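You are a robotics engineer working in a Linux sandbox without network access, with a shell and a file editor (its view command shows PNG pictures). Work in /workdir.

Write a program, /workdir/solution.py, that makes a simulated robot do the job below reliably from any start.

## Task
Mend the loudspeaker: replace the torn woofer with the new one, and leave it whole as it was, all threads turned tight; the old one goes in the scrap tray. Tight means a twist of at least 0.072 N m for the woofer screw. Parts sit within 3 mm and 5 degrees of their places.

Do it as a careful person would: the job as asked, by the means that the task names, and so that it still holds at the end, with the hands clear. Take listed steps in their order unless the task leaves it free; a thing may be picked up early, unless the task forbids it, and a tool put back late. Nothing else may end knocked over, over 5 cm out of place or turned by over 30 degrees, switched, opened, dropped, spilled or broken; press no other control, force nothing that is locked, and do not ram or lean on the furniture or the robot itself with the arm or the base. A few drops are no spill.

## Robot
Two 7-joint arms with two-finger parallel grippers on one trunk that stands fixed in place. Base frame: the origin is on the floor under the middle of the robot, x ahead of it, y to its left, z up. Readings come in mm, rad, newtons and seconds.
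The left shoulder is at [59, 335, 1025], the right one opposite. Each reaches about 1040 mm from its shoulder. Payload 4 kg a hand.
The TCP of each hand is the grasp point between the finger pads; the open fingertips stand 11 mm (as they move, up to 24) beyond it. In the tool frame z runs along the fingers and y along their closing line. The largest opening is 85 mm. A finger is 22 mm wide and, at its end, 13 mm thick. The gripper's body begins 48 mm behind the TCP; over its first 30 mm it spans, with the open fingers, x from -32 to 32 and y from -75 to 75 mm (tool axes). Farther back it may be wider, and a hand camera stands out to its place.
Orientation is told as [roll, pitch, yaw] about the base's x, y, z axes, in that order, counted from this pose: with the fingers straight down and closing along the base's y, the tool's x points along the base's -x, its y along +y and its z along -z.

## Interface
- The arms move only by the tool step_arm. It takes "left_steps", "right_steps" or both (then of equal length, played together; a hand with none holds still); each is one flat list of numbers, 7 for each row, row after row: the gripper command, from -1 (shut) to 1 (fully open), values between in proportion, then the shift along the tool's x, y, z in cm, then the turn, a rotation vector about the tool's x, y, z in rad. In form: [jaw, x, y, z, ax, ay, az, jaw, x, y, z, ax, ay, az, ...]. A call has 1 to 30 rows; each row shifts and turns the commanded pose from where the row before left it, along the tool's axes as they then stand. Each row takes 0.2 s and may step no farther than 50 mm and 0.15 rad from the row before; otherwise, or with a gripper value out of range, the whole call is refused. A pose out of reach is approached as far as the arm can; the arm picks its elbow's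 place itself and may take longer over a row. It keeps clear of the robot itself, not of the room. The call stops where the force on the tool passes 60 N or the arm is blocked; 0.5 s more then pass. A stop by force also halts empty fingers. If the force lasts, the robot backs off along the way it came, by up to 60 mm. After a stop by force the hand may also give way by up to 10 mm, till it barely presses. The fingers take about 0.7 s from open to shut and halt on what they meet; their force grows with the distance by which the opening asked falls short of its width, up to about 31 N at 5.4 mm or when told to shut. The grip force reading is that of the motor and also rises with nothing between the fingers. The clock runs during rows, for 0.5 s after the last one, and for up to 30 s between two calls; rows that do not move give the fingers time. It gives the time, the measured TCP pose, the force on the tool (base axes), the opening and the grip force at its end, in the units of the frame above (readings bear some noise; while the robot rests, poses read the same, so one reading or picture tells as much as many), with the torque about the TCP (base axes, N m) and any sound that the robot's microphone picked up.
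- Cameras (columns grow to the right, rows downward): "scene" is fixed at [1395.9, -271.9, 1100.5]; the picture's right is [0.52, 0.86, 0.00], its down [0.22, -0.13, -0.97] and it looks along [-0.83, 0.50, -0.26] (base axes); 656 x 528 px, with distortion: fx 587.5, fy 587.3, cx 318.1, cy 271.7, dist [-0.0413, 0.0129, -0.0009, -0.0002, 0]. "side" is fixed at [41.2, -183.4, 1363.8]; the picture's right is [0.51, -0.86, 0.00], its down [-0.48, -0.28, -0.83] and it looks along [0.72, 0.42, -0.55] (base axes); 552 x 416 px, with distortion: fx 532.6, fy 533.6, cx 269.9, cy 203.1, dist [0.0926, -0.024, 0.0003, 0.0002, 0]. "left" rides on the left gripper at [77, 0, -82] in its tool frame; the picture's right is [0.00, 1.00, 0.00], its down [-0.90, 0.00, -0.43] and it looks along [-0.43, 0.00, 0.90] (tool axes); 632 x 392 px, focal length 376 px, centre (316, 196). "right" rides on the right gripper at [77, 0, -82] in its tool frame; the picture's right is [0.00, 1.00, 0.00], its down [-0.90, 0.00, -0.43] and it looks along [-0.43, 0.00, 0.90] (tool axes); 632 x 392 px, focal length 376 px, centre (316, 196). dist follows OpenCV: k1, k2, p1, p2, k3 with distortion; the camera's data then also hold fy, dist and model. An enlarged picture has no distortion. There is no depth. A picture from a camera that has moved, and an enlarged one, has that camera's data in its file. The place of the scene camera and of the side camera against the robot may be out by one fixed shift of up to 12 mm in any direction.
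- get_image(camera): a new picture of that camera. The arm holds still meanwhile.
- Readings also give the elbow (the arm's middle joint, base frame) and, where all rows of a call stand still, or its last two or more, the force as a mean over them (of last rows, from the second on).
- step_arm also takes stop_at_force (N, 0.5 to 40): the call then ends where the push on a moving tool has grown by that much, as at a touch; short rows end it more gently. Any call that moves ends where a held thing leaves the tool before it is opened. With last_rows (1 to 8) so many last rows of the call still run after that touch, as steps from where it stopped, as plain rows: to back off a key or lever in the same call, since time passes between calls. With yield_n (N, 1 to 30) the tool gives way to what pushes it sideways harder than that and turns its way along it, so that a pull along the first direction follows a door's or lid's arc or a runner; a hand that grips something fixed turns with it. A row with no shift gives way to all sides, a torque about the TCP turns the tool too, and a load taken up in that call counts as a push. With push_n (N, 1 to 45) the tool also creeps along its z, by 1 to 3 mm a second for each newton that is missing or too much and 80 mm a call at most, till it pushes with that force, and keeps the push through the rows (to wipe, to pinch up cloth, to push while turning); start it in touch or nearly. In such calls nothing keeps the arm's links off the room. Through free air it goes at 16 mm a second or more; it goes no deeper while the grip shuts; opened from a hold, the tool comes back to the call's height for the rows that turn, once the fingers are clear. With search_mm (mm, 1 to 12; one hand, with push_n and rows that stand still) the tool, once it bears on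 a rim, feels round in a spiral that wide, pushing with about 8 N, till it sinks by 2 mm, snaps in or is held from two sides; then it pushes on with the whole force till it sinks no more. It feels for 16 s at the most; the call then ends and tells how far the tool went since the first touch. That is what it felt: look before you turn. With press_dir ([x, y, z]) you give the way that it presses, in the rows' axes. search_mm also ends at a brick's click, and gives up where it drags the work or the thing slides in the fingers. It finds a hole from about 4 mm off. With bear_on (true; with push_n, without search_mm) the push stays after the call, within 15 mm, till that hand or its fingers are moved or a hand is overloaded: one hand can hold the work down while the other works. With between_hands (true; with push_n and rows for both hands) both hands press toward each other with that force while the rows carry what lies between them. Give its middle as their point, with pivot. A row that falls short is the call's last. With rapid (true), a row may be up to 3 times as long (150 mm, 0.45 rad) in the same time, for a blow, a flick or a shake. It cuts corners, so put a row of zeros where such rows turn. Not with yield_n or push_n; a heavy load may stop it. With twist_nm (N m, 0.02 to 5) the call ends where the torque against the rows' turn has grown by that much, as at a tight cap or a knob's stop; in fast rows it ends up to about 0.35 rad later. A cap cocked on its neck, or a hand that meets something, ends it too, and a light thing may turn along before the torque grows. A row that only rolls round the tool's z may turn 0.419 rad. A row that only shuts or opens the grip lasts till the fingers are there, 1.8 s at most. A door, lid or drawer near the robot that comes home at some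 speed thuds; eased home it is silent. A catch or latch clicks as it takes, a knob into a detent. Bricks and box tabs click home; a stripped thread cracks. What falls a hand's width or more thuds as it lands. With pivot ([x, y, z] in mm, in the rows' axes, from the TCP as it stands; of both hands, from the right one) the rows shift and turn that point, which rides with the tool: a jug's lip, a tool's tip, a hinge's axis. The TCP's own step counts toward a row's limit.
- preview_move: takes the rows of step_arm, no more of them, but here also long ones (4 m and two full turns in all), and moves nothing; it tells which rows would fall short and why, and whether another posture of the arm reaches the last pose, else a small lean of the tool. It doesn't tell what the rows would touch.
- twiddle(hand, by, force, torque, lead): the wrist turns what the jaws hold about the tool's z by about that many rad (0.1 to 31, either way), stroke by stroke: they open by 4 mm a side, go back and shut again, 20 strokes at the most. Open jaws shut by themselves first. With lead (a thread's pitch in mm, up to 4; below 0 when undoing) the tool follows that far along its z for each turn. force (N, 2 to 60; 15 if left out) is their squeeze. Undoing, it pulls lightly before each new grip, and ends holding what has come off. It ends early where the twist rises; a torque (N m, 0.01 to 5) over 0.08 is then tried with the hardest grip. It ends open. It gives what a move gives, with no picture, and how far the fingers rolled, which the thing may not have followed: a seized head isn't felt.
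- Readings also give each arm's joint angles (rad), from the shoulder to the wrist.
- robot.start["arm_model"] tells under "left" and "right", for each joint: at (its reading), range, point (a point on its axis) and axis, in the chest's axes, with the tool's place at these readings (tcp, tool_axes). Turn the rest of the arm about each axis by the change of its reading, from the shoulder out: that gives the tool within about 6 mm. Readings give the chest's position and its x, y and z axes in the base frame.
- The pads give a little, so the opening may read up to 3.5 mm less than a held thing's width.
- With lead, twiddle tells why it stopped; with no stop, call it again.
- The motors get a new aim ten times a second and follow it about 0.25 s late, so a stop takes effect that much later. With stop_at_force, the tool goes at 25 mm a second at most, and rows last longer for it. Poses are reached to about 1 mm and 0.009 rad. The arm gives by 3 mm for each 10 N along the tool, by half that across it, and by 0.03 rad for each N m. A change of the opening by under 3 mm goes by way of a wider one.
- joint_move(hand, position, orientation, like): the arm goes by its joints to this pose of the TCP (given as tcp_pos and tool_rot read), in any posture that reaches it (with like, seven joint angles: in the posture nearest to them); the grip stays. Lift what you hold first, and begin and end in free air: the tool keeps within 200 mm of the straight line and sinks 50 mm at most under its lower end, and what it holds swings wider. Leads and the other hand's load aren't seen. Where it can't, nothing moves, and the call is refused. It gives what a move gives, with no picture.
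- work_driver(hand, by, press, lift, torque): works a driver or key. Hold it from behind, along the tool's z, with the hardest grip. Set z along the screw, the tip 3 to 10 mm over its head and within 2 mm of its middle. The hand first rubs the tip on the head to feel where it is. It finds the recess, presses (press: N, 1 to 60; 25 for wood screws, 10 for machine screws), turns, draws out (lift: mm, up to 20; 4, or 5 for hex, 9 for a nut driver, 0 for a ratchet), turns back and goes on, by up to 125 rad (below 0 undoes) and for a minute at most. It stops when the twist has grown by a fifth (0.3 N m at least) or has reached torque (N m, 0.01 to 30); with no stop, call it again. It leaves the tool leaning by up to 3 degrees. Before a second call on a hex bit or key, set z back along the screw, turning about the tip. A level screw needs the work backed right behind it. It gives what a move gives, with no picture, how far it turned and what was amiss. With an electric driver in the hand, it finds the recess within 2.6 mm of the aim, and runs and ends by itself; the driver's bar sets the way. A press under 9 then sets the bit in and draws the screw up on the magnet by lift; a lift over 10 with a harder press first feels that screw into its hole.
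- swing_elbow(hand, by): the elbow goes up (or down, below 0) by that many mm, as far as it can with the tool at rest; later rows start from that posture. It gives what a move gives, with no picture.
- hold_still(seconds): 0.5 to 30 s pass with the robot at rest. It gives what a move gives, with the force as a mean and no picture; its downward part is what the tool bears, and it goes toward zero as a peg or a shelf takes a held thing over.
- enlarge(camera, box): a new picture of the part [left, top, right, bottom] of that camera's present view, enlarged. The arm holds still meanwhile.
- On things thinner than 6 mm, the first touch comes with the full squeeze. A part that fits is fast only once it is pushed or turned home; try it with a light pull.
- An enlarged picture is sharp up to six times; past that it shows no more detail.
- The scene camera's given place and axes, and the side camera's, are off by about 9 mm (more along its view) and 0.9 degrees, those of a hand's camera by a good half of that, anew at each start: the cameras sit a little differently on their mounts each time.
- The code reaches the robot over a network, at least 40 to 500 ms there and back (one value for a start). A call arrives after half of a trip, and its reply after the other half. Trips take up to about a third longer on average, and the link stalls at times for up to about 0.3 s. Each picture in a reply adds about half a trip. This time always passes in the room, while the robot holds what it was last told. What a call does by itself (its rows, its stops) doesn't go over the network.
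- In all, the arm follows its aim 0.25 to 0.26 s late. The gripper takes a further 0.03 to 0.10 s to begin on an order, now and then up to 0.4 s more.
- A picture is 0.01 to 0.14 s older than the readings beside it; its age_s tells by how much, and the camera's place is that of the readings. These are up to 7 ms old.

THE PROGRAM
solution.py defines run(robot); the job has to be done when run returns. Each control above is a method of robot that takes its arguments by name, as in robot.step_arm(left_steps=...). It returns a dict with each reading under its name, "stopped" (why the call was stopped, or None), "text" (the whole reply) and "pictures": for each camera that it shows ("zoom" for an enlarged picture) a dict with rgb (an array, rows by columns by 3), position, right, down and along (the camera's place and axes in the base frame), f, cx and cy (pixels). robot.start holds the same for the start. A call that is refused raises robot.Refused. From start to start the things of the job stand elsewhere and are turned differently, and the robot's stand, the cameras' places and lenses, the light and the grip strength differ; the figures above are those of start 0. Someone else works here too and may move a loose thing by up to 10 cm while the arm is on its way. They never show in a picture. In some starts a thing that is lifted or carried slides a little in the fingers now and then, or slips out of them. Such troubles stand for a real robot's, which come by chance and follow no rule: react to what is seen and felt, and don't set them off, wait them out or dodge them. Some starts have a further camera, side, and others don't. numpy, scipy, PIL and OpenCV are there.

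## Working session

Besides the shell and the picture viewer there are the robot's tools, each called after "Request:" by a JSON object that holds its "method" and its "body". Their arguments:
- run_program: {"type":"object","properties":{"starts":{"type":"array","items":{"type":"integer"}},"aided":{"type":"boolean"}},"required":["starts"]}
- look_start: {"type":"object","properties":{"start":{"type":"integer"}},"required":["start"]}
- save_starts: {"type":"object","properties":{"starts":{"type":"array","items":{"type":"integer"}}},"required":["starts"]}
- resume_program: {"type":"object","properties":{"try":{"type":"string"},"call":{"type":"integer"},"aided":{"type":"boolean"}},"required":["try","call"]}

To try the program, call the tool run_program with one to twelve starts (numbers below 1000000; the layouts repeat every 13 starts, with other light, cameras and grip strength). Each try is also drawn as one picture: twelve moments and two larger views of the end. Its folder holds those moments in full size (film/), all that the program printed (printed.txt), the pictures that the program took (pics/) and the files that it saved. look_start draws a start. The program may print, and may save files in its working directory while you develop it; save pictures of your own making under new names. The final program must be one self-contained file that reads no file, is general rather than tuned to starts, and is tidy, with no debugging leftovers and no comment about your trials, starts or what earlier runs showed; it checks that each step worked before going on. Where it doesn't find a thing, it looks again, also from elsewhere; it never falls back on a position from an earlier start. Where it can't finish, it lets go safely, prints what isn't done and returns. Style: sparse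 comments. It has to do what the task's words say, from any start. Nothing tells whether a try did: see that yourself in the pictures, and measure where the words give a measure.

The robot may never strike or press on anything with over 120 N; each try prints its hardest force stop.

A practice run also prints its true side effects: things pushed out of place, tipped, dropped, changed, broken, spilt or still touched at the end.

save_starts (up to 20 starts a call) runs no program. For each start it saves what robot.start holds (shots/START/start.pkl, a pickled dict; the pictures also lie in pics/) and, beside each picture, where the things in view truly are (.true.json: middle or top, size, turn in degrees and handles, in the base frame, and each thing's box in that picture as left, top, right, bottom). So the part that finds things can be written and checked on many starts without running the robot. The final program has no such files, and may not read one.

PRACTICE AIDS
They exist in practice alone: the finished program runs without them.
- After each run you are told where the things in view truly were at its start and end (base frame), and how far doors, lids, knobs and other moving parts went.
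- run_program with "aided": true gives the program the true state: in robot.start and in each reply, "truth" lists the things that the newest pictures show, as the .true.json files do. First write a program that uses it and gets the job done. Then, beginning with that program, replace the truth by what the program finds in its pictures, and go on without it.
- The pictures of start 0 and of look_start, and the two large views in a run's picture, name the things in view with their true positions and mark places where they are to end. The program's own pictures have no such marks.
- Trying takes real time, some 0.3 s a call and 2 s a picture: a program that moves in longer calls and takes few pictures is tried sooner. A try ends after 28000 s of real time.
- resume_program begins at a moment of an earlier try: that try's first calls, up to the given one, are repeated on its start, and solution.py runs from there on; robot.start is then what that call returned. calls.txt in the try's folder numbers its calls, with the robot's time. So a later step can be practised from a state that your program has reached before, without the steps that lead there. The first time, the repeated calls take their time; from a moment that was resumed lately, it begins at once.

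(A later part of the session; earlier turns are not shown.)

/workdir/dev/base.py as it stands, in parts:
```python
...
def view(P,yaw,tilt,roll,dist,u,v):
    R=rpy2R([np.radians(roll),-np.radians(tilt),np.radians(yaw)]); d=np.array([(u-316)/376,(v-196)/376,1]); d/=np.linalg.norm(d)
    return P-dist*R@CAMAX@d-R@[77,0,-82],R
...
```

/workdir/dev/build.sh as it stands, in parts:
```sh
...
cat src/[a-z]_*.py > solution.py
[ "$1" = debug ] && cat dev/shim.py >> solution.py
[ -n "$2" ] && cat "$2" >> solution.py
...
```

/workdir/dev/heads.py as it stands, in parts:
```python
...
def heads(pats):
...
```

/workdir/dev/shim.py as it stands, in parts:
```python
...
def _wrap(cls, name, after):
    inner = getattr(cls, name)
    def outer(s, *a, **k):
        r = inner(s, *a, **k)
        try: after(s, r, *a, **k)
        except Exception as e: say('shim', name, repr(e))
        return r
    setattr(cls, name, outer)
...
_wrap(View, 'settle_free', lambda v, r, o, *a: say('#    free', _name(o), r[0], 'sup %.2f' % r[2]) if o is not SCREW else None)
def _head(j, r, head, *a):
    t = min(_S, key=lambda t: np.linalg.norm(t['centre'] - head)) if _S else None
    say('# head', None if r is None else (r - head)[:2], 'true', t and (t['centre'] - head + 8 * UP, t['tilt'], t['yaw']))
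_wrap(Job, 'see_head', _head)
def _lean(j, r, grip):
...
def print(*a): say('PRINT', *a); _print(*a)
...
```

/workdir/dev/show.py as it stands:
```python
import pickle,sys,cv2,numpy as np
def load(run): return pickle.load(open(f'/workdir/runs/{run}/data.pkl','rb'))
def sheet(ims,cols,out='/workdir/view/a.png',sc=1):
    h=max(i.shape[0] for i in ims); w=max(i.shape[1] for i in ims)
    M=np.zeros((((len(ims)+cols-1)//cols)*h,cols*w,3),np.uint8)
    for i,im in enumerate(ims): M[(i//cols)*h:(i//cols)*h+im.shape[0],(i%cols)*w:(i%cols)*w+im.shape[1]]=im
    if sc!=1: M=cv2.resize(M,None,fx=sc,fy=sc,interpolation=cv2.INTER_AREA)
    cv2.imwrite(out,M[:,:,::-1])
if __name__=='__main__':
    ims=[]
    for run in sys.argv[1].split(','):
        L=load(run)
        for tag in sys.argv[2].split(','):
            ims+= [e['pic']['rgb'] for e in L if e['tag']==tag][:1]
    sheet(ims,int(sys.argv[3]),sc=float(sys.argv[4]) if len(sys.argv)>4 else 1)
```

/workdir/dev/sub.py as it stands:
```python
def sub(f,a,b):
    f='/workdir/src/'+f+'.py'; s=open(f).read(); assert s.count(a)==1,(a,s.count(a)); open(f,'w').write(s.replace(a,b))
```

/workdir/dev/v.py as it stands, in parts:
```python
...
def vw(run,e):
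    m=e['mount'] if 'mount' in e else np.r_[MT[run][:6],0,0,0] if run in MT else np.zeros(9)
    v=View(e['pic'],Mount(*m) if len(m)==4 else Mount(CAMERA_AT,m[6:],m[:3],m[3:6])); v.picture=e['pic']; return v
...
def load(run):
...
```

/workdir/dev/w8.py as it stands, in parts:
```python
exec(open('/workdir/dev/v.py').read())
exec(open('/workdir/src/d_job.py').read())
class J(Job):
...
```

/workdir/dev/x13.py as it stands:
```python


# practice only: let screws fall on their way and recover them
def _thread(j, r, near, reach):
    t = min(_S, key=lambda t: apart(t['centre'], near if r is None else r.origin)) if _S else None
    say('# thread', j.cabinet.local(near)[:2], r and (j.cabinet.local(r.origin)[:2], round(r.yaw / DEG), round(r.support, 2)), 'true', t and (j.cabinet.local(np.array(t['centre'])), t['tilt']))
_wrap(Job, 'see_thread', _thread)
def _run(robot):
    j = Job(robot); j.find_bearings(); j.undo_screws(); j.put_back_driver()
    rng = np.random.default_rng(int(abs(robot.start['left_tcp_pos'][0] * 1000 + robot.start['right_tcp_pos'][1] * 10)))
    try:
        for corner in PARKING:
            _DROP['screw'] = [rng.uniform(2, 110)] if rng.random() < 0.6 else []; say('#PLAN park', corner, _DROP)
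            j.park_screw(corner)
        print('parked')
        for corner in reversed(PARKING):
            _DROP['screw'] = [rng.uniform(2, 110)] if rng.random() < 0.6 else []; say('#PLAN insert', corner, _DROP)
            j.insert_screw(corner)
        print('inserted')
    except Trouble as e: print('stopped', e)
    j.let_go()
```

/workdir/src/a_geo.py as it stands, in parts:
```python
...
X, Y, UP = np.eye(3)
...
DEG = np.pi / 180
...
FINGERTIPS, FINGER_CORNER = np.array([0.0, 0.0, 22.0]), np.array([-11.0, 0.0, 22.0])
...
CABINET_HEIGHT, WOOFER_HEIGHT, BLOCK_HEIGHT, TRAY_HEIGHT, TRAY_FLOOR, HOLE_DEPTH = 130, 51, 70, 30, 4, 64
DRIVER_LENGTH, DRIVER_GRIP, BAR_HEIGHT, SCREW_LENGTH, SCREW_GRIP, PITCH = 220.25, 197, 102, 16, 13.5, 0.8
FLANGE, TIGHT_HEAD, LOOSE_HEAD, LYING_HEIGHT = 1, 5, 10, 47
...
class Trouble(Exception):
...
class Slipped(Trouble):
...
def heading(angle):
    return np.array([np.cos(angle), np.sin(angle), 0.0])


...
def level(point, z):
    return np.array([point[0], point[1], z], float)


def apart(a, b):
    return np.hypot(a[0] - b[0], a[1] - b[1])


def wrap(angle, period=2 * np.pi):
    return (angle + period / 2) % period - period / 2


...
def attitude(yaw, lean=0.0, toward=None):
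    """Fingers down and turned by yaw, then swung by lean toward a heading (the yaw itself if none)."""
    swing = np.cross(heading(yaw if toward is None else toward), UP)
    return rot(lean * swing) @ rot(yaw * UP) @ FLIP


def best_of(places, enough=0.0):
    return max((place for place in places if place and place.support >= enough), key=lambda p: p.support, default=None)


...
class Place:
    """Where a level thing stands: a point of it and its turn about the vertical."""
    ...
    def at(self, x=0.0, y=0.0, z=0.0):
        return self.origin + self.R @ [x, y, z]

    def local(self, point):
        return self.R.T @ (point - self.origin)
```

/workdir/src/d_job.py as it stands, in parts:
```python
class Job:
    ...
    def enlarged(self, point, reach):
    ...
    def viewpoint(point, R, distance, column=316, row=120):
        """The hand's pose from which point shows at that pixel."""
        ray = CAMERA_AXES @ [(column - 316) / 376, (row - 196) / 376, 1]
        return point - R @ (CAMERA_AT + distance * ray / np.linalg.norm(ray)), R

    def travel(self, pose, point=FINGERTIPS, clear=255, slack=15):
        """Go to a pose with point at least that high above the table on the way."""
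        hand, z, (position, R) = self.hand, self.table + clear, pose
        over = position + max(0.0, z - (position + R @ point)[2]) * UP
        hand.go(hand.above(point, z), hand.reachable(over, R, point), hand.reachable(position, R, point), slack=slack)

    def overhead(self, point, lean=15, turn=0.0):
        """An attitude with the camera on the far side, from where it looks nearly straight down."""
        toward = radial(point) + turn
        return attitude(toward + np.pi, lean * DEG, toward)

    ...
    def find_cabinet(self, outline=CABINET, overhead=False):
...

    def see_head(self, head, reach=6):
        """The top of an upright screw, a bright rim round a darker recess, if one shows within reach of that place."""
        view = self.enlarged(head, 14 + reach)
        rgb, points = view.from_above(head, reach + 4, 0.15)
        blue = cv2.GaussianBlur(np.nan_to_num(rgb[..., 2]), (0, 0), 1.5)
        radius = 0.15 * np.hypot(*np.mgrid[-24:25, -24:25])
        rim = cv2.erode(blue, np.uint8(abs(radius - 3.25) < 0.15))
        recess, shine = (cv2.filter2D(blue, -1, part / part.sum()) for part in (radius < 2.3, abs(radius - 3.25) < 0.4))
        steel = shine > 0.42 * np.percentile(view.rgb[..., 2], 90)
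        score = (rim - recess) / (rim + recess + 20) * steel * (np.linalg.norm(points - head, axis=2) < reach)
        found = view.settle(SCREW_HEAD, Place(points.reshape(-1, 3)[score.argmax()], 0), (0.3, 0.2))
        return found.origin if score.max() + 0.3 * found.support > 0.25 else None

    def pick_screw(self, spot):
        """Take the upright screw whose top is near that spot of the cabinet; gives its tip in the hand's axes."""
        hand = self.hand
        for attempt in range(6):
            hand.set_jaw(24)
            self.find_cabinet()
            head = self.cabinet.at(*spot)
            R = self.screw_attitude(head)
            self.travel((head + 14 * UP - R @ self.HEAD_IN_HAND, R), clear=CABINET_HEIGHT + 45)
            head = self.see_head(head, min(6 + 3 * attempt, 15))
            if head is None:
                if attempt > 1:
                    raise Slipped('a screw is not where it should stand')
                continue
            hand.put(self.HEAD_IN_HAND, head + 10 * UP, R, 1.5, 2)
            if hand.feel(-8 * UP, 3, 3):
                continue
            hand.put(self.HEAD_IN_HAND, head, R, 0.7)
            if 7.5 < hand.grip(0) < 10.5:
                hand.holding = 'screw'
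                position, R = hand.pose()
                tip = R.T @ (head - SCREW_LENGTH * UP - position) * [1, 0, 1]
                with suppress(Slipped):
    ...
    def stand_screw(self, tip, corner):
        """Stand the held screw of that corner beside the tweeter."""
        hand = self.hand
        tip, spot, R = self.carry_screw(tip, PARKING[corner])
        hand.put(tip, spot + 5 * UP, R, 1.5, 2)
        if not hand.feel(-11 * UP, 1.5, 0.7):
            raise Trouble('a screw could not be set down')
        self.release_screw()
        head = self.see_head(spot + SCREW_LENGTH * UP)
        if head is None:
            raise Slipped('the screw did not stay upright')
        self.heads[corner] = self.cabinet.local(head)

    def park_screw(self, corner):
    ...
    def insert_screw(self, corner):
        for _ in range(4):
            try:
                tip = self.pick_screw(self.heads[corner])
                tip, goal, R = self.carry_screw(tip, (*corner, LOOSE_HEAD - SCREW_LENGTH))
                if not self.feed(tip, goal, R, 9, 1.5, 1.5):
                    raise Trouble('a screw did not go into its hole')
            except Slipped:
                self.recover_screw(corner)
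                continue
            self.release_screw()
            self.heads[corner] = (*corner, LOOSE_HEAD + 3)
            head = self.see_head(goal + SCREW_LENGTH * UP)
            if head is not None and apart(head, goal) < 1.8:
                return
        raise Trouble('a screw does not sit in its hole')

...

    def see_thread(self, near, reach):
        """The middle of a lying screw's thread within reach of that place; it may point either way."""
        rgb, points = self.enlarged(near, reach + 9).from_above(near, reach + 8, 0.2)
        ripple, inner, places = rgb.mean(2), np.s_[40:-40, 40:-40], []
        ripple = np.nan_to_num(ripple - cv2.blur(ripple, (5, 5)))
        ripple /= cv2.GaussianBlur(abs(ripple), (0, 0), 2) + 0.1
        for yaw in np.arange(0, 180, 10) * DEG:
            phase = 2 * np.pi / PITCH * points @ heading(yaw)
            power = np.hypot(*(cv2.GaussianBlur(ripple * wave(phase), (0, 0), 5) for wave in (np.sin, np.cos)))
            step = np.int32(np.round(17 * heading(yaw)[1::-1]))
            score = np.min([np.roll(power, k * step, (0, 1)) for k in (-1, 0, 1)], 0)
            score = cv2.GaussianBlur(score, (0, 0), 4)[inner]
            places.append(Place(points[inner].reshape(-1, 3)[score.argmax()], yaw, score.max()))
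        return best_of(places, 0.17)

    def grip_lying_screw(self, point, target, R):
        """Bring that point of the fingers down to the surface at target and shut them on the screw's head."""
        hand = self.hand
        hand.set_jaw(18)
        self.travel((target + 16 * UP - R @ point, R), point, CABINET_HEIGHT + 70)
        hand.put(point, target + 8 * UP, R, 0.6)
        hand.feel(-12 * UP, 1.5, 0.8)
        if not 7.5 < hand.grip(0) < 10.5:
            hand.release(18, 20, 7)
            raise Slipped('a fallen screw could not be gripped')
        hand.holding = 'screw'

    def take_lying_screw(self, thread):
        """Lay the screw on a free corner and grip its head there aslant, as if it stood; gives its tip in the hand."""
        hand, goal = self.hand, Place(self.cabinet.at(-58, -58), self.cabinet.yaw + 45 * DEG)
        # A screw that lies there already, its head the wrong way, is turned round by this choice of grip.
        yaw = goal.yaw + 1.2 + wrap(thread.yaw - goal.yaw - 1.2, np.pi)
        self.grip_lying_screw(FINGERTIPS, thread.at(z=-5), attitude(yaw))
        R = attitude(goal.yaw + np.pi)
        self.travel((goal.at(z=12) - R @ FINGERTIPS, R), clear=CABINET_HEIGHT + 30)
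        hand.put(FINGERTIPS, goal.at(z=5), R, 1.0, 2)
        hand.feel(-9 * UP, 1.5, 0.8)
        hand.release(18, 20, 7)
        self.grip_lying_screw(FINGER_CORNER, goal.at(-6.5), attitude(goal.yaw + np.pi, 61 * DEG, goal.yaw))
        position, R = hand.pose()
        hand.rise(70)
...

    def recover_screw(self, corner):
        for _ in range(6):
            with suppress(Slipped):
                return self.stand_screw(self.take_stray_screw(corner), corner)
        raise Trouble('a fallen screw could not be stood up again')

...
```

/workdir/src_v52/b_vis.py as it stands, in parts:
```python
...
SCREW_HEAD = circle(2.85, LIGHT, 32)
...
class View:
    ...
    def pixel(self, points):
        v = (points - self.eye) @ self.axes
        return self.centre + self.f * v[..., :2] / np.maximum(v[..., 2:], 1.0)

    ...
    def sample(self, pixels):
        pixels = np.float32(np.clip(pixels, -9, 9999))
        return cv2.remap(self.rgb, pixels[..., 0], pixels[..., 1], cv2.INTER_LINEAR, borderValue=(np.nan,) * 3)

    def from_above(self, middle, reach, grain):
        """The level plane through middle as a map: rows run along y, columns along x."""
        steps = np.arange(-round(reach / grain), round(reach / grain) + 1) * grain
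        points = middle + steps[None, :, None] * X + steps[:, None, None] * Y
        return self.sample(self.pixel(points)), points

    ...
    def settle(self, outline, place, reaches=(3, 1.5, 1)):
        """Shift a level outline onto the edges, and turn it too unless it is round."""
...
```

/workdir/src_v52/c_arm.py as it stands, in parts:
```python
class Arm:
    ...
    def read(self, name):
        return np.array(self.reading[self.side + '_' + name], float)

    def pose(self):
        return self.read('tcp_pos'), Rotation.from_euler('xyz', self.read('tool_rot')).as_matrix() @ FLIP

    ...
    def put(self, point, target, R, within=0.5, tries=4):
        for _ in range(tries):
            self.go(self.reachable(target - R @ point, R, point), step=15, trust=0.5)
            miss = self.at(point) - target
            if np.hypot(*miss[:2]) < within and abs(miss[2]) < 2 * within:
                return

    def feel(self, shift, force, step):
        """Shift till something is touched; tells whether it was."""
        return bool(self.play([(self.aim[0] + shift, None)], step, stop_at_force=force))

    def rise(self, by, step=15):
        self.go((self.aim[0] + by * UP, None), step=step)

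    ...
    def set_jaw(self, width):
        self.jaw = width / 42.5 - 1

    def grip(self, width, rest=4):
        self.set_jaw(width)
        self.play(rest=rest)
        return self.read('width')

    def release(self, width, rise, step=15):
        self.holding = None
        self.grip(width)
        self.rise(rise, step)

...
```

```bash
cd /workdir; cat > dev/y13.py <<'E'
exec(open('/workdir/dev/v.py').read())
from multiprocessing import Pool
D=pickle.load(open('/tmp/L.pkl','rb'))
def thread(view, near, reach):
        rgb, points = view.from_above(near, reach + 8, 0.2)
        ripple, inner, places = rgb.mean(2), np.s_[40:-40, 40:-40], []
        ripple = np.nan_to_num(ripple - cv2.blur(ripple, (5, 5)))
        ripple /= cv2.GaussianBlur(abs(ripple), (0, 0), 2) + 0.1
        for yaw in np.arange(0, 180, 10) * DEG:
            phase = 2 * np.pi / PITCH * points @ heading(yaw)
            power = np.hypot(*(cv2.GaussianBlur(ripple * wave(phase), (0, 0), 5) for wave in (np.sin, np.cos)))
            step = np.int32(np.round(17 * heading(yaw)[1::-1]))
            score = np.min([np.roll(power, k * step, (0, 1)) for k in (-1, 0, 1)], 0)
            score = cv2.GaussianBlur(score, (0, 0), 4)[inner]
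            places.append(Place(points[inner].reshape(-1, 3)[score.argmax()], yaw, score.max()))
        return best_of(places)
def one(d):
    run,e,p=d
    v=vw('',dict(e,pic=dict(e['pic'],rgb=cv2.imdecode(e['pic']['rgb'],1)))); z=e['cabinet'][0][2]+5
    r=thread(v,level(p,z),9 if run=='053' else 26)
    S=[t for t in e['truth'] if t['name']=='woofer screw' and 60<t['tilt']<100]
    vis=[t for t in S if abs(np.array(t['centre'])-p)[:2].max()<(8 if run=='053' else 23) and (abs(v.pixel(np.array(t['centre']))-[316,196])<[250,130]).all()]
    err=min([r.local(np.array(t['centre']))[:2] for t in S]+[np.array([99,99])],key=np.linalg.norm)
    u,w=np.meshgrid(np.arange(-13,13.01,.25),np.arange(-7,7.01,.25))
    g=v.sample(v.pixel(r.origin+u[...,None]*r.R[:,0]+w[...,None]*r.R[:,1])).mean(2)
    return run,e['n'],bool(vis),float(r.support),err,g
with Pool(2) as p: R=p.map(one,D)
pickle.dump(R,open('/tmp/R.pkl','wb'))
ok=[r for r in R if np.linalg.norm(r[4])<5]
print('053 pos',np.sort([r[3] for r in ok if r[0]=='053']).round(2)); print('wide pos',np.sort([r[3] for r in ok if r[0]!='053']).round(2))
print('neg',np.sort([r[3] for r in R if np.linalg.norm(r[4])>=5])[::-1][:12].round(2)); print('missed',[(r[0],r[1],r[3]) for r in R if r[2] and np.linalg.norm(r[4])>=5])
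E
python dev/y13.py; python - <<'E'
import pickle,numpy as np,cv2
np.set_printoptions(precision=2,suppress=True,linewidth=200)
R=[r for r in pickle.load(open('/tmp/R.pkl','rb')) if np.linalg.norm(r[4])<5 and not np.isnan(r[5][8:-8,8:-8]).any()]
u,w=np.meshgrid(np.arange(-13,13.01,.25),np.arange(-7,7.01,.25))
def feats(g):
    g=np.nan_to_num(g); gw,gu=np.gradient(g); box=lambda a,b,c,d=-1:(u>a)&(u<b)&(abs(w)<c)&(abs(w)>d)
    return dict(std=g[box(6,9,4)].std(),grad=np.hypot(gu,gw)[box(6,10,4.5)].mean(),ears=np.hypot(gu,gw)[box(4.5,9.5,5,2.8)].mean(),gw=abs(gw)[box(6.5,9,4.8)].mean(),
      gw2=np.sqrt(abs(gw)[box(6.5,9.5,4.8)]).mean(),sq=np.sqrt(np.hypot(gu,gw)[box(6,10,4.5)]).mean(),p90=np.percentile(g[box(5.5,9,4)],85),med=np.median(np.hypot(gu,gw)[box(6,10,4.5)]))
F={}
for r in R:
    g=r[5] if r[4][0]>0 else r[5][:,::-1]
    a,b=feats(g),feats(g[:,::-1])
    for k in a: F.setdefault(k,[]).append(a[k]/b[k])
print(len(R),np.sort([abs(r[4][0]) for r in R])[[0,1,2,len(R)//2,-2,-1]])
for k in F: print(k,np.sort(F[k])[:8])
E
```

```text
053 pos [0.22 0.24 0.25 0.27 0.28 0.29 0.3  0.31 0.31 0.31 0.33 0.34 0.35 0.37 0.38 0.39 0.4  0.41 0.44 0.46]
wide pos [0.12 0.14 0.17 0.18 0.18 0.19 0.2  0.2  0.2  0.2  0.21 0.21 0.21 0.21 0.22 0.23 0.23 0.23 0.23 0.23 0.24 0.24 0.24 0.27 0.27 0.27 0.27 0.28 0.29 0.29 0.31 0.31 0.31 0.31 0.33 0.34 0.34 0.34 0.34
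 0.36]
neg [0.19 0.18 0.17 0.16 0.16 0.16 0.15 0.15 0.15 0.14 0.14 0.14]
missed [('055_start324', 238, 0.18154105782147104), ('055_start331', 101, 0.19133953516139052)]
60 [0.76 1.05 1.17 2.22 3.16 3.28]
std [0.48 0.65 0.66 0.8  0.94 1.14 1.26 1.28]
grad [0.6  0.76 1.02 1.03 1.17 1.45 1.57 1.64]
ears [0.92 1.06 1.06 1.16 1.17 1.23 1.28 1.35]
gw [0.69 1.07 1.11 1.19 1.31 1.44 1.48 1.5 ]
gw2 [0.88 1.15 1.2  1.24 1.26 1.31 1.34 1.35]
sq [0.79 0.89 0.97 0.98 1.06 1.25 1.25 1.25]
p90 [0.95 0.98 1.01 1.02 1.04 1.04 1.05 1.05]
med [0.72 0.76 0.88 0.89 0.9  0.93 1.18 1.32]
```

```bash
cd /workdir; python - <<'E'
exec(open('/workdir/dev/sub.py').read())
s=open('src/d_job.py').read()
a=s.index('    def see_head('); b=s.index('    def pick_screw(')
s=s[:a]+'''    def see_heads(self, near, reach=6):
        """The tops of upright screws within reach of that place, clearest first: bright rims round darker recesses."""
        view = self.enlarged(near, 14 + reach)
        rgb, points = view.from_above(near, reach + 4, 0.15)
        blue = cv2.GaussianBlur(np.nan_to_num(rgb[..., 2]), (0, 0), 1.5)
        radius = 0.15 * np.hypot(*np.mgrid[-24:25, -24:25])
        rim = cv2.erode(blue, np.uint8(abs(radius - 3.25) < 0.15))
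        recess, shine = (cv2.filter2D(blue, -1, part / part.sum()) for part in (radius < 2.3, abs(radius - 3.25) < 0.4))
        steel = shine > 0.42 * np.percentile(view.rgb[..., 2], 90)
        score = (rim - recess) / (rim + recess + 20) * steel * (np.linalg.norm(points - near, axis=2) < reach)
        peaks = (score > 0.01) & (score == cv2.dilate(score, np.ones((31, 31))))
        places = [view.settle(SCREW_HEAD, Place(point, 0), (0.3, 0.2)) for point in points[peaks]]
        merits = score[peaks] + [0.3 * place.support for place in places]
        return [places[k].origin for k in np.argsort(-merits) if merits[k] > 0.26]

'''+s[b:]
a=s.index('    def see_thread('); b=s.index('    def recover_screw(')
s=s[:a]+'''    def see_thread(self, near, reach):
        """What looks most like a lying screw within reach of that place: its thread's middle, x toward its tip."""
        view = self.enlarged(near, reach + 5)
        rgb, points = view.from_above(near, reach + 8, 0.2)
        ripple, inner, places = rgb.mean(2), np.s_[40:-40, 40:-40], []
        ripple = np.nan_to_num(ripple - cv2.blur(ripple, (5, 5)))
        ripple /= cv2.GaussianBlur(abs(ripple), (0, 0), 2) + 0.1
        for yaw in np.arange(0, 180, 10) * DEG:
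            phase = 2 * np.pi / PITCH * points @ heading(yaw)
            power = np.hypot(*(cv2.GaussianBlur(ripple * wave(phase), (0, 0), 5) for wave in (np.sin, np.cos)))
            step = np.int32(np.round(17 * heading(yaw)[1::-1]))
            score = np.min([np.roll(power, k * step, (0, 1)) for k in (-1, 0, 1)], 0)
            score = cv2.GaussianBlur(score, (0, 0), 4)[inner]
            places.append(Place(points[inner].reshape(-1, 3)[score.argmax()], yaw, score.max()))
        thread = best_of(places)

        def facets(end):
            patch = np.array([[thread.at(end * x, y / 4) for y in range(-20, 21)] for x in (6.7, 7.7, 8.7)])
            return np.nansum(abs(np.diff(view.sample(view.pixel(patch)).mean(2))))

        return Place(thread.origin, thread.yaw + np.pi * (facets(1) > facets(-1)), thread.support)

    def grip_lying_screw(self, point, target, R):
        """Bring that point of the fingers down to the surface at target and shut them on the screw's head."""
        hand = self.hand
        hand.set_jaw(18)
        self.travel((target + 20 * UP - R @ point, R), point, CABINET_HEIGHT + 70)
        hand.feel(-12 * UP, 1.5, 2)
        hand.put(point, level(target, hand.at(point)[2]), R, 0.6)
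        hand.feel(-12 * UP, 1.5, 0.8)
        if hand.at(point)[2] > target[2] + 6 or not 7.5 < hand.grip(0) < 10.5:
            hand.release(18, 20, 7)
            raise Slipped('a fallen screw could not be gripped')
        hand.holding = 'screw'

    def take_lying_screw(self, thread):
        """Lay the screw on a free corner and grip its head there aslant, as if it stood; gives its tip in the hand."""
        hand, goal = self.hand, Place(self.cabinet.at(-58, -58), self.cabinet.yaw + 45 * DEG)
        yaw = goal.yaw + np.pi / 2 + wrap(thread.yaw - goal.yaw - np.pi / 2, np.pi)
        self.grip_lying_screw(FINGERTIPS, thread.at(z=-5), attitude(yaw))
        R = attitude(yaw + goal.yaw - thread.yaw)
        self.travel((goal.at(z=12) - R @ FINGERTIPS, R), clear=CABINET_HEIGHT + 30)
        hand.put(FINGERTIPS, goal.at(z=5), R, 1.0, 2)
        hand.feel(-9 * UP, 1.5, 0.8)
        hand.release(18, 20, 7)
        self.grip_lying_screw(FINGER_CORNER, goal.at(-6.5), attitude(goal.yaw + np.pi, 61 * DEG, goal.yaw))
        position, R = hand.pose()
        hand.rise(70)
        return R.T @ (goal.at(6, 0, 2) - position) * [1, 0, 1]

    def take_stray_screw(self, corner):
        """Search the cabinet's top for a screw that lies or stands astray; gives its tip in the hand's axes."""
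        last = self.hand.at(FINGERTIPS)
        self.find_cabinet(overhead=True)
        others = [self.cabinet.at(*spot) for key, spot in self.heads.items() if key != corner]
        tiles = [self.cabinet.at(x, y, 5) for x in range(-57, 58, 38) for y in range(-55, 136, 38)]
        for tile in sorted(tiles, key=lambda tile: apart(tile, last)):
            self.travel(self.viewpoint(tile, self.overhead(tile), 200), clear=CABINET_HEIGHT + 45, slack=60)
            thread = self.see_thread(self.see_thread(tile, 21).origin, 6)
            if thread.support > 0.2 and min(apart(thread.origin, other) for other in others) > 7:
                return self.take_lying_screw(thread)
            for head in self.see_heads(tile + 10 * UP, 28):
                if min(apart(head, other) for other in others) > 8:
                    spot = self.cabinet.local(head)[:2]
                    return self.pick_screw((*spot, LOOSE_HEAD if apart(spot, corner) < 6 else SCREW_LENGTH))
        raise Trouble('a fallen screw is nowhere to be seen')

'''+s[b:]
open('src/d_job.py','w').write(s)
sub('d_job','''        hand.feel(-12 * UP, 1.5, 2)
        hand.put(point, level(target, hand.at(point)[2]), R, 0.6)
        hand.feel(-12 * UP, 1.5, 0.8)
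''','''        hand.put(point, target + 18 * UP, R, 0.6)
        hand.feel(-22 * UP, 1.5, 0.8)
''')
sub('d_job',"self.travel((target + 20 * UP - R @ point, R), point, CABINET_HEIGHT + 70)","self.travel((target + 24 * UP - R @ point, R), point, CABINET_HEIGHT + 70)")
sub('d_job','''            head = self.see_head(head, min(6 + 3 * attempt, 15))
            if head is None:
                if attempt > 1:
                    raise Slipped('a screw is not where it should stand')
                continue
''','''            heads = self.see_heads(head, min(6 + 3 * attempt, 15))
            if not heads:
                if attempt > 1:
                    break
                continue
            head = heads[0]
''')
sub('d_job','''        head = self.see_head(spot + SCREW_LENGTH * UP)
        if head is None:
            raise Slipped('the screw did not stay upright')
        self.heads[corner] = self.cabinet.local(head)
''','''        heads = self.see_heads(spot + SCREW_LENGTH * UP)
        if not heads:
            raise Slipped('the screw did not stay upright')
        self.heads[corner] = self.cabinet.local(heads[0])
''')
sub('d_job','''            head = self.see_head(goal + SCREW_LENGTH * UP)
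            if head is not None and apart(head, goal) < 1.8:
''','''            if any(apart(head, goal) < 1.8 for head in self.see_heads(goal + SCREW_LENGTH * UP)):
''')
t=open('dev/shim.py').read()
t=t.replace("def _head(j, r, head, *a):\n","def _head(j, r, head, *a):\n    r = r[0] if r else None\n").replace("_wrap(Job, 'see_head', _head)","_wrap(Job, 'see_heads', _head)")
open('dev/shim.py','w').write(t)
E
awk 'length>120{print FILENAME": "FNR}' src/*.py; grep -n "see_head\b" src/*.py; dev/build.sh debug dev/x13.py
```

```text
1381 solution.py
```

Request:
{"method": "run_program", "body": {"starts": [332,333,334,335,336,337,338,339], "aided": true}}

```text
start 332: the program ran to its end; ended at 766 s after 430 calls; force stops 0; side effects: none; picture: runs/056_start332/film.png
truly, at the start (base frame, mm): spare loudspeaker middle [628.0, 111.0, 806.0], turned -5.0 degrees; new woofer middle [397.0, 51.0, 773.0], turned -85.0 degrees; woofer screw middle [583.0, 35.0, 867.0], turned -5.0 degrees; woofer screw middle [589.0, 113.0, 867.0], turned -5.0 degrees; woofer screw middle [660.0, 29.0, 867.0], turned -5.0 degrees; woofer screw middle [667.0, 107.0, 867.0], turned -5.0 degrees; torn woofer middle [625.0, 71.0, 853.0], turned -5.0 degrees; scrap tray top [835.0, 75.0, 744.0], turned 0.0 degrees; electric cross screwdriver middle [362.0, 248.0, 899.0], turned -14.0 degrees; cross screwdriver middle [443.0, 227.0, 841.0], turned -14.0 degrees; way bar (green end pushed in: it drives in; red: o middle [363.0, 252.0, 848.0], slid to -5.0 (shut -5.0, open 5.0); electric cross screwdriver shaft middle [362.0, 247.0, 795.0], turned to -0.0 degrees (shut 0.0, open 360.0); tool block middle [403.0, 237.0, 775.0], turned -14.0 degrees; leaflet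 middle [762.0, 408.0, 873.0], turned -7.0 degrees
truly, at the end (base frame, mm): spare loudspeaker middle [628.0, 110.0, 806.0], turned -5.0 degrees; new woofer middle [397.0, 51.0, 773.0], turned -85.0 degrees; woofer screw middle [582.0, 35.0, 872.0], turned 14.0 degrees; woofer screw middle [589.0, 112.0, 872.0], turned -11.0 degrees; woofer screw middle [660.0, 28.0, 872.0], turned 75.0 degrees; woofer screw middle [667.0, 106.0, 872.0], turned 81.0 degrees; torn woofer middle [624.0, 71.0, 853.0], turned -5.0 degrees; scrap tray top [835.0, 75.0, 744.0], turned 0.0 degrees; cross screwdriver middle [441.0, 228.0, 841.0], turned -14.0 degrees; electric cross screwdriver middle [361.0, 246.0, 899.0], turned -14.0 degrees; way bar (green end pushed in: it drives in; red: o middle [362.0, 251.0, 848.0], slid to -5.0 (shut -5.0, open 5.0); tool block middle [401.0, 236.0, 775.0], turned -14.0 degrees; electric cross screwdriver shaft middle [360.0, 247.0, 795.0], turned to 18107.6 degrees (shut 0.0, open 360.0); scrap tray middle [835.0, 75.0, 755.0], turned 0.0 degrees; screw stand middle [837.0, 228.0, 746.0], turned -7.0 degrees; leaflet middle [762.0, 408.0, 873.0], turned -7.0 degrees
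truly, parts that move: way bar (green end pushed in: it drives in; red: o slides from -5 (shut) to 5 (open) mm: -5 at the start, -5 to -5 on the way, -5 at the end; electric cross screwdriver shaft turns from 0 (shut) to 360 (open) degrees: -0 at the start, -0 to 18107.6 on the way, 18107.6 at the end
parked
inserted

start 333: the program ran to its end; ended at 790 s after 478 calls; force stops 0; side effects: none; picture: runs/056_start333/film.png
truly, at the start (base frame, mm): spare loudspeaker middle [634.0, 77.0, 806.0], turned -10.0 degrees; new woofer middle [408.0, 4.0, 773.0], turned 174.0 degrees; woofer screw middle [583.0, 5.0, 867.0], turned -10.0 degrees; woofer screw middle [596.0, 82.0, 867.0], turned -10.0 degrees; woofer screw middle [660.0, -8.0, 867.0], turned -10.0 degrees; woofer screw middle [673.0, 69.0, 867.0], turned -10.0 degrees; torn woofer middle [628.0, 37.0, 853.0], turned -10.0 degrees; scrap tray top [835.0, 25.0, 744.0], turned 0.0 degrees; electric cross screwdriver middle [376.0, 206.0, 899.0], turned 26.0 degrees; cross screwdriver middle [451.0, 242.0, 841.0], turned 26.0 degrees; way bar (green end pushed in: it drives in; red: o middle [374.0, 210.0, 848.0], slid to -5.0 (shut -5.0, open 5.0); electric cross screwdriver shaft middle [376.0, 205.0, 795.0], turned to -0.0 degrees (shut 0.0, open 360.0); tool block middle [414.0, 224.0, 775.0], turned 26.0 degrees
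truly, at the end (base frame, mm): spare loudspeaker middle [634.0, 77.0, 806.0], turned -10.0 degrees; new woofer middle [408.0, 4.0, 773.0], turned 174.0 degrees; woofer screw middle [582.0, 6.0, 872.0], turned 102.0 degrees; woofer screw middle [596.0, 82.0, 872.0], turned 20.0 degrees; woofer screw middle [659.0, -8.0, 872.0], turned 74.0 degrees; woofer screw middle [672.0, 68.0, 872.0], turned 46.0 degrees; torn woofer middle [627.0, 37.0, 853.0], turned -10.0 degrees; scrap tray top [835.0, 25.0, 744.0], turned 0.0 degrees; cross screwdriver middle [451.0, 242.0, 841.0], turned 26.0 degrees; electric cross screwdriver middle [379.0, 206.0, 899.0], turned 27.0 degrees; way bar (green end pushed in: it drives in; red: o middle [376.0, 210.0, 849.0], slid to -5.0 (shut -5.0, open 5.0); tool block middle [414.0, 224.0, 775.0], turned 26.0 degrees; electric cross screwdriver shaft middle [376.0, 206.0, 795.0], turned to 15863.7 degrees (shut 0.0, open 360.0); screw stand middle [816.0, 147.0, 746.0], turned 4.0 degrees; leaflet middle [759.0, 353.0, 873.0], turned -8.0 degrees; scrap tray middle [835.0, 25.0, 755.0], turned 0.0 degrees
truly, parts that move: way bar (green end pushed in: it drives in; red: o slides from -5 (shut) to 5 (open) mm: -5 at the start, -5 to -5 on the way, -5 at the end; electric cross screwdriver shaft turns from 0 (shut) to 360 (open) degrees: -0 at the start, -0 to 15863.7 on the way, 15863.7 at the end
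parked
inserted

start 334: the program ran to its end; ended at 720 s after 440 calls; force stops 0; side effects: none; picture: runs/056_start334/film.png
truly, at the start (base frame, mm): spare loudspeaker middle [640.0, 227.0, 806.0], turned -5.0 degrees; new woofer middle [401.0, 87.0, 773.0], turned 69.0 degrees; woofer screw middle [594.0, 152.0, 867.0], turned -5.0 degrees; woofer screw middle [601.0, 229.0, 867.0], turned -5.0 degrees; woofer screw middle [672.0, 145.0, 867.0], turned -5.0 degrees; woofer screw middle [679.0, 222.0, 867.0], turned -5.0 degrees; torn woofer middle [637.0, 187.0, 853.0], turned -5.0 degrees; scrap tray top [835.0, 125.0, 744.0], turned 0.0 degrees; electric cross screwdriver middle [345.0, 206.0, 899.0], turned -1.0 degrees; cross screwdriver middle [429.0, 204.0, 841.0], turned -1.0 degrees; way bar (green end pushed in: it drives in; red: o middle [345.0, 211.0, 848.0], slid to -5.0 (shut -5.0, open 5.0); electric cross screwdriver shaft middle [345.0, 205.0, 795.0], turned to -0.0 degrees (shut 0.0, open 360.0); tool block middle [388.0, 204.0, 775.0], turned -1.0 degrees; leaflet middle [672.0, 508.0, 873.0], turned 11.0 degrees
truly, at the end (base frame, mm): spare loudspeaker middle [640.0, 227.0, 806.0], turned -5.0 degrees; new woofer middle [401.0, 87.0, 773.0], turned 69.0 degrees; woofer screw middle [595.0, 152.0, 872.0], turned 0.0 degrees; woofer screw middle [601.0, 229.0, 872.0], turned 95.0 degrees; woofer screw middle [672.0, 145.0, 872.0], turned 88.0 degrees; woofer screw middle [679.0, 222.0, 872.0], turned 5.0 degrees; torn woofer middle [637.0, 187.0, 853.0], turned -5.0 degrees; scrap tray top [835.0, 125.0, 744.0], turned 0.0 degrees; cross screwdriver middle [429.0, 205.0, 841.0], turned -1.0 degrees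; electric cross screwdriver middle [345.0, 209.0, 899.0], turned 0.0 degrees; way bar (green end pushed in: it drives in; red: o middle [345.0, 212.0, 848.0], slid to -5.0 (shut -5.0, open 5.0); tool block middle [387.0, 205.0, 775.0], turned -1.0 degrees; electric cross screwdriver shaft middle [345.0, 206.0, 795.0], turned to 16184.4 degrees (shut 0.0, open 360.0); leaflet middle [672.0, 508.0, 873.0], turned 11.0 degrees; screw stand middle [802.0, 282.0, 746.0], turned 12.0 degrees; scrap tray middle [835.0, 125.0, 755.0], turned 0.0 degrees
truly, parts that move: way bar (green end pushed in: it drives in; red: o slides from -5 (shut) to 5 (open) mm: -5 at the start, -5 to -5 on the way, -5 at the end; electric cross screwdriver shaft turns from 0 (shut) to 360 (open) degrees: -0 at the start, -0 to 16184.6 on the way, 16184.4 at the end
parked
inserted

start 335: the program ran to its end; ended at 343 s after 294 calls; force stops 0; side effects: none; picture: runs/056_start335/film.png
truly, at the start (base frame, mm): spare loudspeaker middle [634.0, 25.0, 806.0], turned 10.0 degrees; new woofer middle [376.0, -28.0, 773.0], turned -70.0 degrees; woofer screw middle [610.0, -60.0, 867.0], turned 10.0 degrees; woofer screw middle [596.0, 17.0, 867.0], turned 10.0 degrees; woofer screw middle [687.0, -46.0, 867.0], turned 10.0 degrees; woofer screw middle [673.0, 31.0, 867.0], turned 10.0 degrees; torn woofer middle [641.0, -15.0, 853.0], turned 10.0 degrees; scrap tray top [835.0, -25.0, 744.0], turned 0.0 degrees; electric cross screwdriver middle [379.0, 178.0, 899.0], turned -16.0 degrees; cross screwdriver middle [459.0, 154.0, 841.0], turned -16.0 degrees; way bar (green end pushed in: it drives in; red: o middle [380.0, 183.0, 848.0], slid to -5.0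 (shut -5.0, open 5.0); electric cross screwdriver shaft middle [379.0, 178.0, 795.0], turned to -0.0 degrees (shut 0.0, open 360.0); tool block middle [419.0, 166.0, 775.0], turned -16.0 degrees
truly, at the end (base frame, mm): spare loudspeaker middle [634.0, 25.0, 806.0], turned 10.0 degrees; new woofer middle [376.0, -28.0, 773.0], turned -70.0 degrees; woofer screw middle [610.0, -60.0, 872.0], turned -23.0 degrees; woofer screw middle [610.0, 11.0, 873.0], turned -150.0 degrees; woofer screw middle [687.0, -46.0, 872.0], turned 130.0 degrees; woofer screw middle [673.0, 31.0, 872.0], turned 177.0 degrees; torn woofer middle [641.0, -15.0, 853.0], turned 11.0 degrees; scrap tray top [835.0, -25.0, 744.0], turned 0.0 degrees; cross screwdriver middle [459.0, 155.0, 841.0], turned -16.0 degrees; electric cross screwdriver middle [381.0, 177.0, 899.0], turned -16.0 degrees; way bar (green end pushed in: it drives in; red: o middle [381.0, 182.0, 848.0], slid to -5.0 (shut -5.0, open 5.0); tool block middle [419.0, 166.0, 775.0], turned -16.0 degrees; electric cross screwdriver shaft middle [379.0, 178.0, 795.0], turned to 16308.2 degrees (shut 0.0, open 360.0); leaflet middle [760.0, 357.0, 873.0], turned -4.0 degrees; screw stand middle [811.0, 141.0, 746.0], turned 19.0 degrees
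truly, parts that move: way bar (green end pushed in: it drives in; red: o slides from -5 (shut) to 5 (open) mm: -5 at the start, -5 to -5 on the way, -5 at the end; electric cross screwdriver shaft turns from 0 (shut) to 360 (open) degrees: -0 at the start, -0.8 to 16308.4 on the way, 16308.2 at the end
stopped a fallen screw is nowhere to be seen

start 336: the program ran to its end; ended at 400 s after 280 calls; force stops 0; side effects: none; picture: runs/056_start336/film.png
truly, at the start (base frame, mm): spare loudspeaker middle [646.0, 46.0, 806.0], turned 6.0 degrees; new woofer middle [379.0, -31.0, 773.0], turned 40.0 degrees; woofer screw middle [615.0, -37.0, 867.0], turned 6.0 degrees; woofer screw middle [607.0, 41.0, 867.0], turned 6.0 degrees; woofer screw middle [693.0, -28.0, 867.0], turned 6.0 degrees; woofer screw middle [685.0, 49.0, 867.0], turned 6.0 degrees; torn woofer middle [650.0, 6.0, 853.0], turned 6.0 degrees; scrap tray top [835.0, 25.0, 744.0], turned 0.0 degrees; electric cross screwdriver middle [350.0, 110.0, 899.0], turned 25.0 degrees; cross screwdriver middle [426.0, 144.0, 841.0], turned 25.0 degrees; way bar (green end pushed in: it drives in; red: o middle [348.0, 114.0, 848.0], slid to -5.0 (shut -5.0, open 5.0); electric cross screwdriver shaft middle [351.0, 109.0, 795.0], turned to -0.0 degrees (shut 0.0, open 360.0); tool block middle [389.0, 127.0, 775.0], turned 25.0 degrees; leaflet middle [728.0, 390.0, 873.0], turned -18.0 degrees
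truly, at the end (base frame, mm): spare loudspeaker middle [646.0, 46.0, 806.0], turned 6.0 degrees; new woofer middle [379.0, -31.0, 773.0], turned 40.0 degrees; woofer screw middle [615.0, -37.0, 872.0], turned -86.0 degrees; woofer screw middle [581.0, 135.0, 878.0], turned 95.0 degrees; woofer screw middle [699.0, 61.0, 878.0], turned -108.0 degrees; woofer screw middle [690.0, 148.0, 878.0], turned -1.0 degrees; torn woofer middle [650.0, 6.0, 853.0], turned 6.0 degrees; scrap tray top [835.0, 25.0, 744.0], turned 0.0 degrees; cross screwdriver middle [429.0, 146.0, 841.0], turned 25.0 degrees; electric cross screwdriver middle [352.0, 113.0, 899.0], turned 26.0 degrees; way bar (green end pushed in: it drives in; red: o middle [349.0, 116.0, 848.0], slid to -5.0 (shut -5.0, open 5.0); electric cross screwdriver shaft middle [351.0, 110.0, 795.0], turned to 16028.1 degrees (shut 0.0, open 360.0); tool block middle [389.0, 128.0, 775.0], turned 25.0 degrees; scrap tray middle [835.0, 25.0, 755.0], turned 0.0 degrees
truly, parts that move: way bar (green end pushed in: it drives in; red: o slides from -5 (shut) to 5 (open) mm: -5 at the start, -5 to -5 on the way, -5 at the end; electric cross screwdriver shaft turns from 0 (shut) to 360 (open) degrees: -0 at the start, -0 to 16028.2 on the way, 16028.1 at the end
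stopped a fallen screw is nowhere to be seen

start 337: the program ran to its end; ended at 353 s after 269 calls; force stops 0; side effects: none; picture: runs/056_start337/film.png
truly, at the start (base frame, mm): spare loudspeaker middle [646.0, 226.0, 806.0], turned -5.0 degrees; new woofer middle [409.0, 104.0, 773.0], turned -173.0 degrees; woofer screw middle [600.0, 150.0, 867.0], turned -5.0 degrees; woofer screw middle [607.0, 228.0, 867.0], turned -5.0 degrees; woofer screw middle [677.0, 143.0, 867.0], turned -5.0 degrees; woofer screw middle [684.0, 221.0, 867.0], turned -5.0 degrees; torn woofer middle [642.0, 186.0, 853.0], turned -5.0 degrees; scrap tray top [835.0, 125.0, 744.0], turned 0.0 degrees; electric cross screwdriver middle [353.0, 263.0, 899.0], turned 15.0 degrees; cross screwdriver middle [434.0, 284.0, 841.0], turned 15.0 degrees; way bar (green end pushed in: it drives in; red: o middle [352.0, 268.0, 848.0], slid to -5.0 (shut -5.0, open 5.0); electric cross screwdriver shaft middle [353.0, 262.0, 795.0], turned to -0.0 degrees (shut 0.0, open 360.0); tool block middle [394.0, 273.0, 775.0], turned 15.0 degrees
truly, at the end (base frame, mm): spare loudspeaker middle [646.0, 226.0, 806.0], turned -5.0 degrees; new woofer middle [409.0, 104.0, 773.0], turned -173.0 degrees; woofer screw middle [600.0, 150.0, 872.0], turned 147.0 degrees; woofer screw middle [600.0, 325.0, 878.0], turned 20.0 degrees; woofer screw middle [697.0, 236.0, 878.0], turned 40.0 degrees; woofer screw middle [710.0, 315.0, 878.0], turned -109.0 degrees; torn woofer middle [642.0, 186.0, 853.0], turned -5.0 degrees; scrap tray top [835.0, 125.0, 744.0], turned 0.0 degrees; cross screwdriver middle [434.0, 284.0, 841.0], turned 15.0 degrees; electric cross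 screwdriver middle [354.0, 263.0, 899.0], turned 15.0 degrees; way bar (green end pushed in: it drives in; red: o middle [352.0, 268.0, 848.0], slid to -5.0 (shut -5.0, open 5.0); tool block middle [394.0, 273.0, 775.0], turned 15.0 degrees; electric cross screwdriver shaft middle [353.0, 263.0, 795.0], turned to 15618.7 degrees (shut 0.0, open 360.0); scrap tray middle [835.0, 125.0, 755.0], turned 0.0 degrees; leaflet middle [770.0, 472.0, 873.0], turned -3.0 degrees
truly, parts that move: way bar (green end pushed in: it drives in; red: o slides from -5 (shut) to 5 (open) mm: -5 at the start, -5 to -5 on the way, -5 at the end; electric cross screwdriver shaft turns from 0 (shut) to 360 (open) degrees: -0 at the start, -0.1 to 15618.8 on the way, 15618.7 at the end
stopped a fallen screw is nowhere to be seen

start 338: the program ran to its end; ended at 769 s after 447 calls; force stops 0; side effects: none; picture: runs/056_start338/film.png
truly, at the start (base frame, mm): spare loudspeaker middle [666.0, 184.0, 806.0], turned 2.0 degrees; new woofer middle [462.0, 99.0, 773.0], turned -99.0 degrees; woofer screw middle [630.0, 104.0, 867.0], turned 2.0 degrees; woofer screw middle [627.0, 182.0, 867.0], turned 2.0 degrees; woofer screw middle [708.0, 106.0, 867.0], turned 2.0 degrees; woofer screw middle [705.0, 184.0, 867.0], turned 2.0 degrees; torn woofer middle [667.0, 144.0, 853.0], turned 2.0 degrees; scrap tray top [885.0, 125.0, 744.0], turned 0.0 degrees; electric cross screwdriver middle [426.0, 289.0, 899.0], turned -8.0 degrees; cross screwdriver middle [509.0, 276.0, 841.0], turned -8.0 degrees; way bar (green end pushed in: it drives in; red: o middle [427.0, 293.0, 848.0], slid to -5.0 (shut -5.0, open 5.0); electric cross screwdriver shaft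 middle [426.0, 288.0, 795.0], turned to -0.0 degrees (shut 0.0, open 360.0); tool block middle [468.0, 282.0, 775.0], turned -8.0 degrees
truly, at the end (base frame, mm): spare loudspeaker middle [666.0, 184.0, 806.0], turned 2.0 degrees; new woofer middle [462.0, 99.0, 773.0], turned -99.0 degrees; woofer screw middle [630.0, 104.0, 872.0], turned -52.0 degrees; woofer screw middle [627.0, 182.0, 872.0], turned -59.0 degrees; woofer screw middle [708.0, 106.0, 872.0], turned 20.0 degrees; woofer screw middle [705.0, 184.0, 872.0], turned -3.0 degrees; torn woofer middle [667.0, 144.0, 853.0], turned 2.0 degrees; scrap tray top [885.0, 125.0, 744.0], turned 0.0 degrees; cross screwdriver middle [508.0, 276.0, 841.0], turned -8.0 degrees; electric cross screwdriver middle [428.0, 286.0, 899.0], turned -7.0 degrees; way bar (green end pushed in: it drives in; red: o middle [428.0, 292.0, 849.0], slid to -5.0 (shut -5.0, open 5.0); tool block middle [468.0, 282.0, 775.0], turned -8.0 degrees; electric cross screwdriver shaft middle [426.0, 288.0, 795.0], turned to 17972.2 degrees (shut 0.0, open 360.0); screw stand middle [831.0, 318.0, 746.0], turned 5.0 degrees; leaflet middle [777.0, 476.0, 873.0], turned 5.0 degrees; scrap tray middle [885.0, 125.0, 755.0], turned 0.0 degrees
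truly, parts that move: way bar (green end pushed in: it drives in; red: o slides from -5 (shut) to 5 (open) mm: -5 at the start, -5 to -5 on the way, -5 at the end; electric cross screwdriver shaft turns from 0 (shut) to 360 (open) degrees: -0 at the start, -0 to 17972.4 on the way, 17972.2 at the end
parked
inserted

start 339: the program ran to its end; ended at 726 s after 424 calls; force stops 0; side effects: none; picture: runs/056_start339/film.png
truly, at the start (base frame, mm): spare loudspeaker middle [634.0, 93.0, 806.0], turned 2.0 degrees; new woofer middle [437.0, -4.0, 773.0], turned 90.0 degrees; woofer screw middle [597.0, 13.0, 867.0], turned 2.0 degrees; woofer screw middle [595.0, 91.0, 867.0], turned 2.0 degrees; woofer screw middle [675.0, 16.0, 867.0], turned 2.0 degrees; woofer screw middle [673.0, 94.0, 867.0], turned 2.0 degrees; torn woofer middle [635.0, 53.0, 853.0], turned 2.0 degrees; scrap tray top [835.0, 25.0, 744.0], turned 0.0 degrees; electric cross screwdriver middle [362.0, 232.0, 899.0], turned 5.0 degrees; cross screwdriver middle [445.0, 238.0, 841.0], turned 5.0 degrees; way bar (green end pushed in: it drives in; red: o middle [361.0, 237.0, 848.0], slid to -5.0 (shut -5.0, open 5.0); electric cross screwdriver shaft middle [362.0, 231.0, 795.0], turned to -0.0 degrees (shut 0.0, open 360.0); tool block middle [404.0, 235.0, 775.0], turned 5.0 degrees
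truly, at the end (base frame, mm): spare loudspeaker middle [634.0, 94.0, 806.0], turned 1.0 degrees; new woofer middle [437.0, -4.0, 773.0], turned 90.0 degrees; woofer screw middle [597.0, 14.0, 872.0], turned -76.0 degrees; woofer screw middle [595.0, 92.0, 872.0], turned 72.0 degrees; woofer screw middle [675.0, 15.0, 872.0], turned 77.0 degrees; woofer screw middle [673.0, 93.0, 872.0], turned -139.0 degrees; torn woofer middle [634.0, 54.0, 853.0], turned 1.0 degrees; scrap tray top [835.0, 25.0, 744.0], turned 0.0 degrees; cross screwdriver middle [445.0, 239.0, 841.0], turned 5.0 degrees; electric cross screwdriver middle [362.0, 232.0, 899.0], turned 5.0 degrees; way bar (green end pushed in: it drives in; red: o middle [362.0, 237.0, 848.0], slid to -5.0 (shut -5.0, open 5.0); tool block middle [404.0, 235.0, 775.0], turned 5.0 degrees; scrap tray middle [835.0, 25.0, 755.0], turned 0.0 degrees; screw stand middle [855.0, 183.0, 746.0], turned -7.0 degrees; leaflet middle [816.0, 370.0, 873.0], turned -6.0 degrees
truly, parts that move: way bar (green end pushed in: it drives in; red: o slides from -5 (shut) to 5 (open) mm: -5 at the start, -5 to -5 on the way, -5 at the end; electric cross screwdriver shaft turns from 0 (shut) to 360 (open) degrees: -0 at the start, -0 to 16902.6 on the way, 16902.5 at the end
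parked
inserted
```

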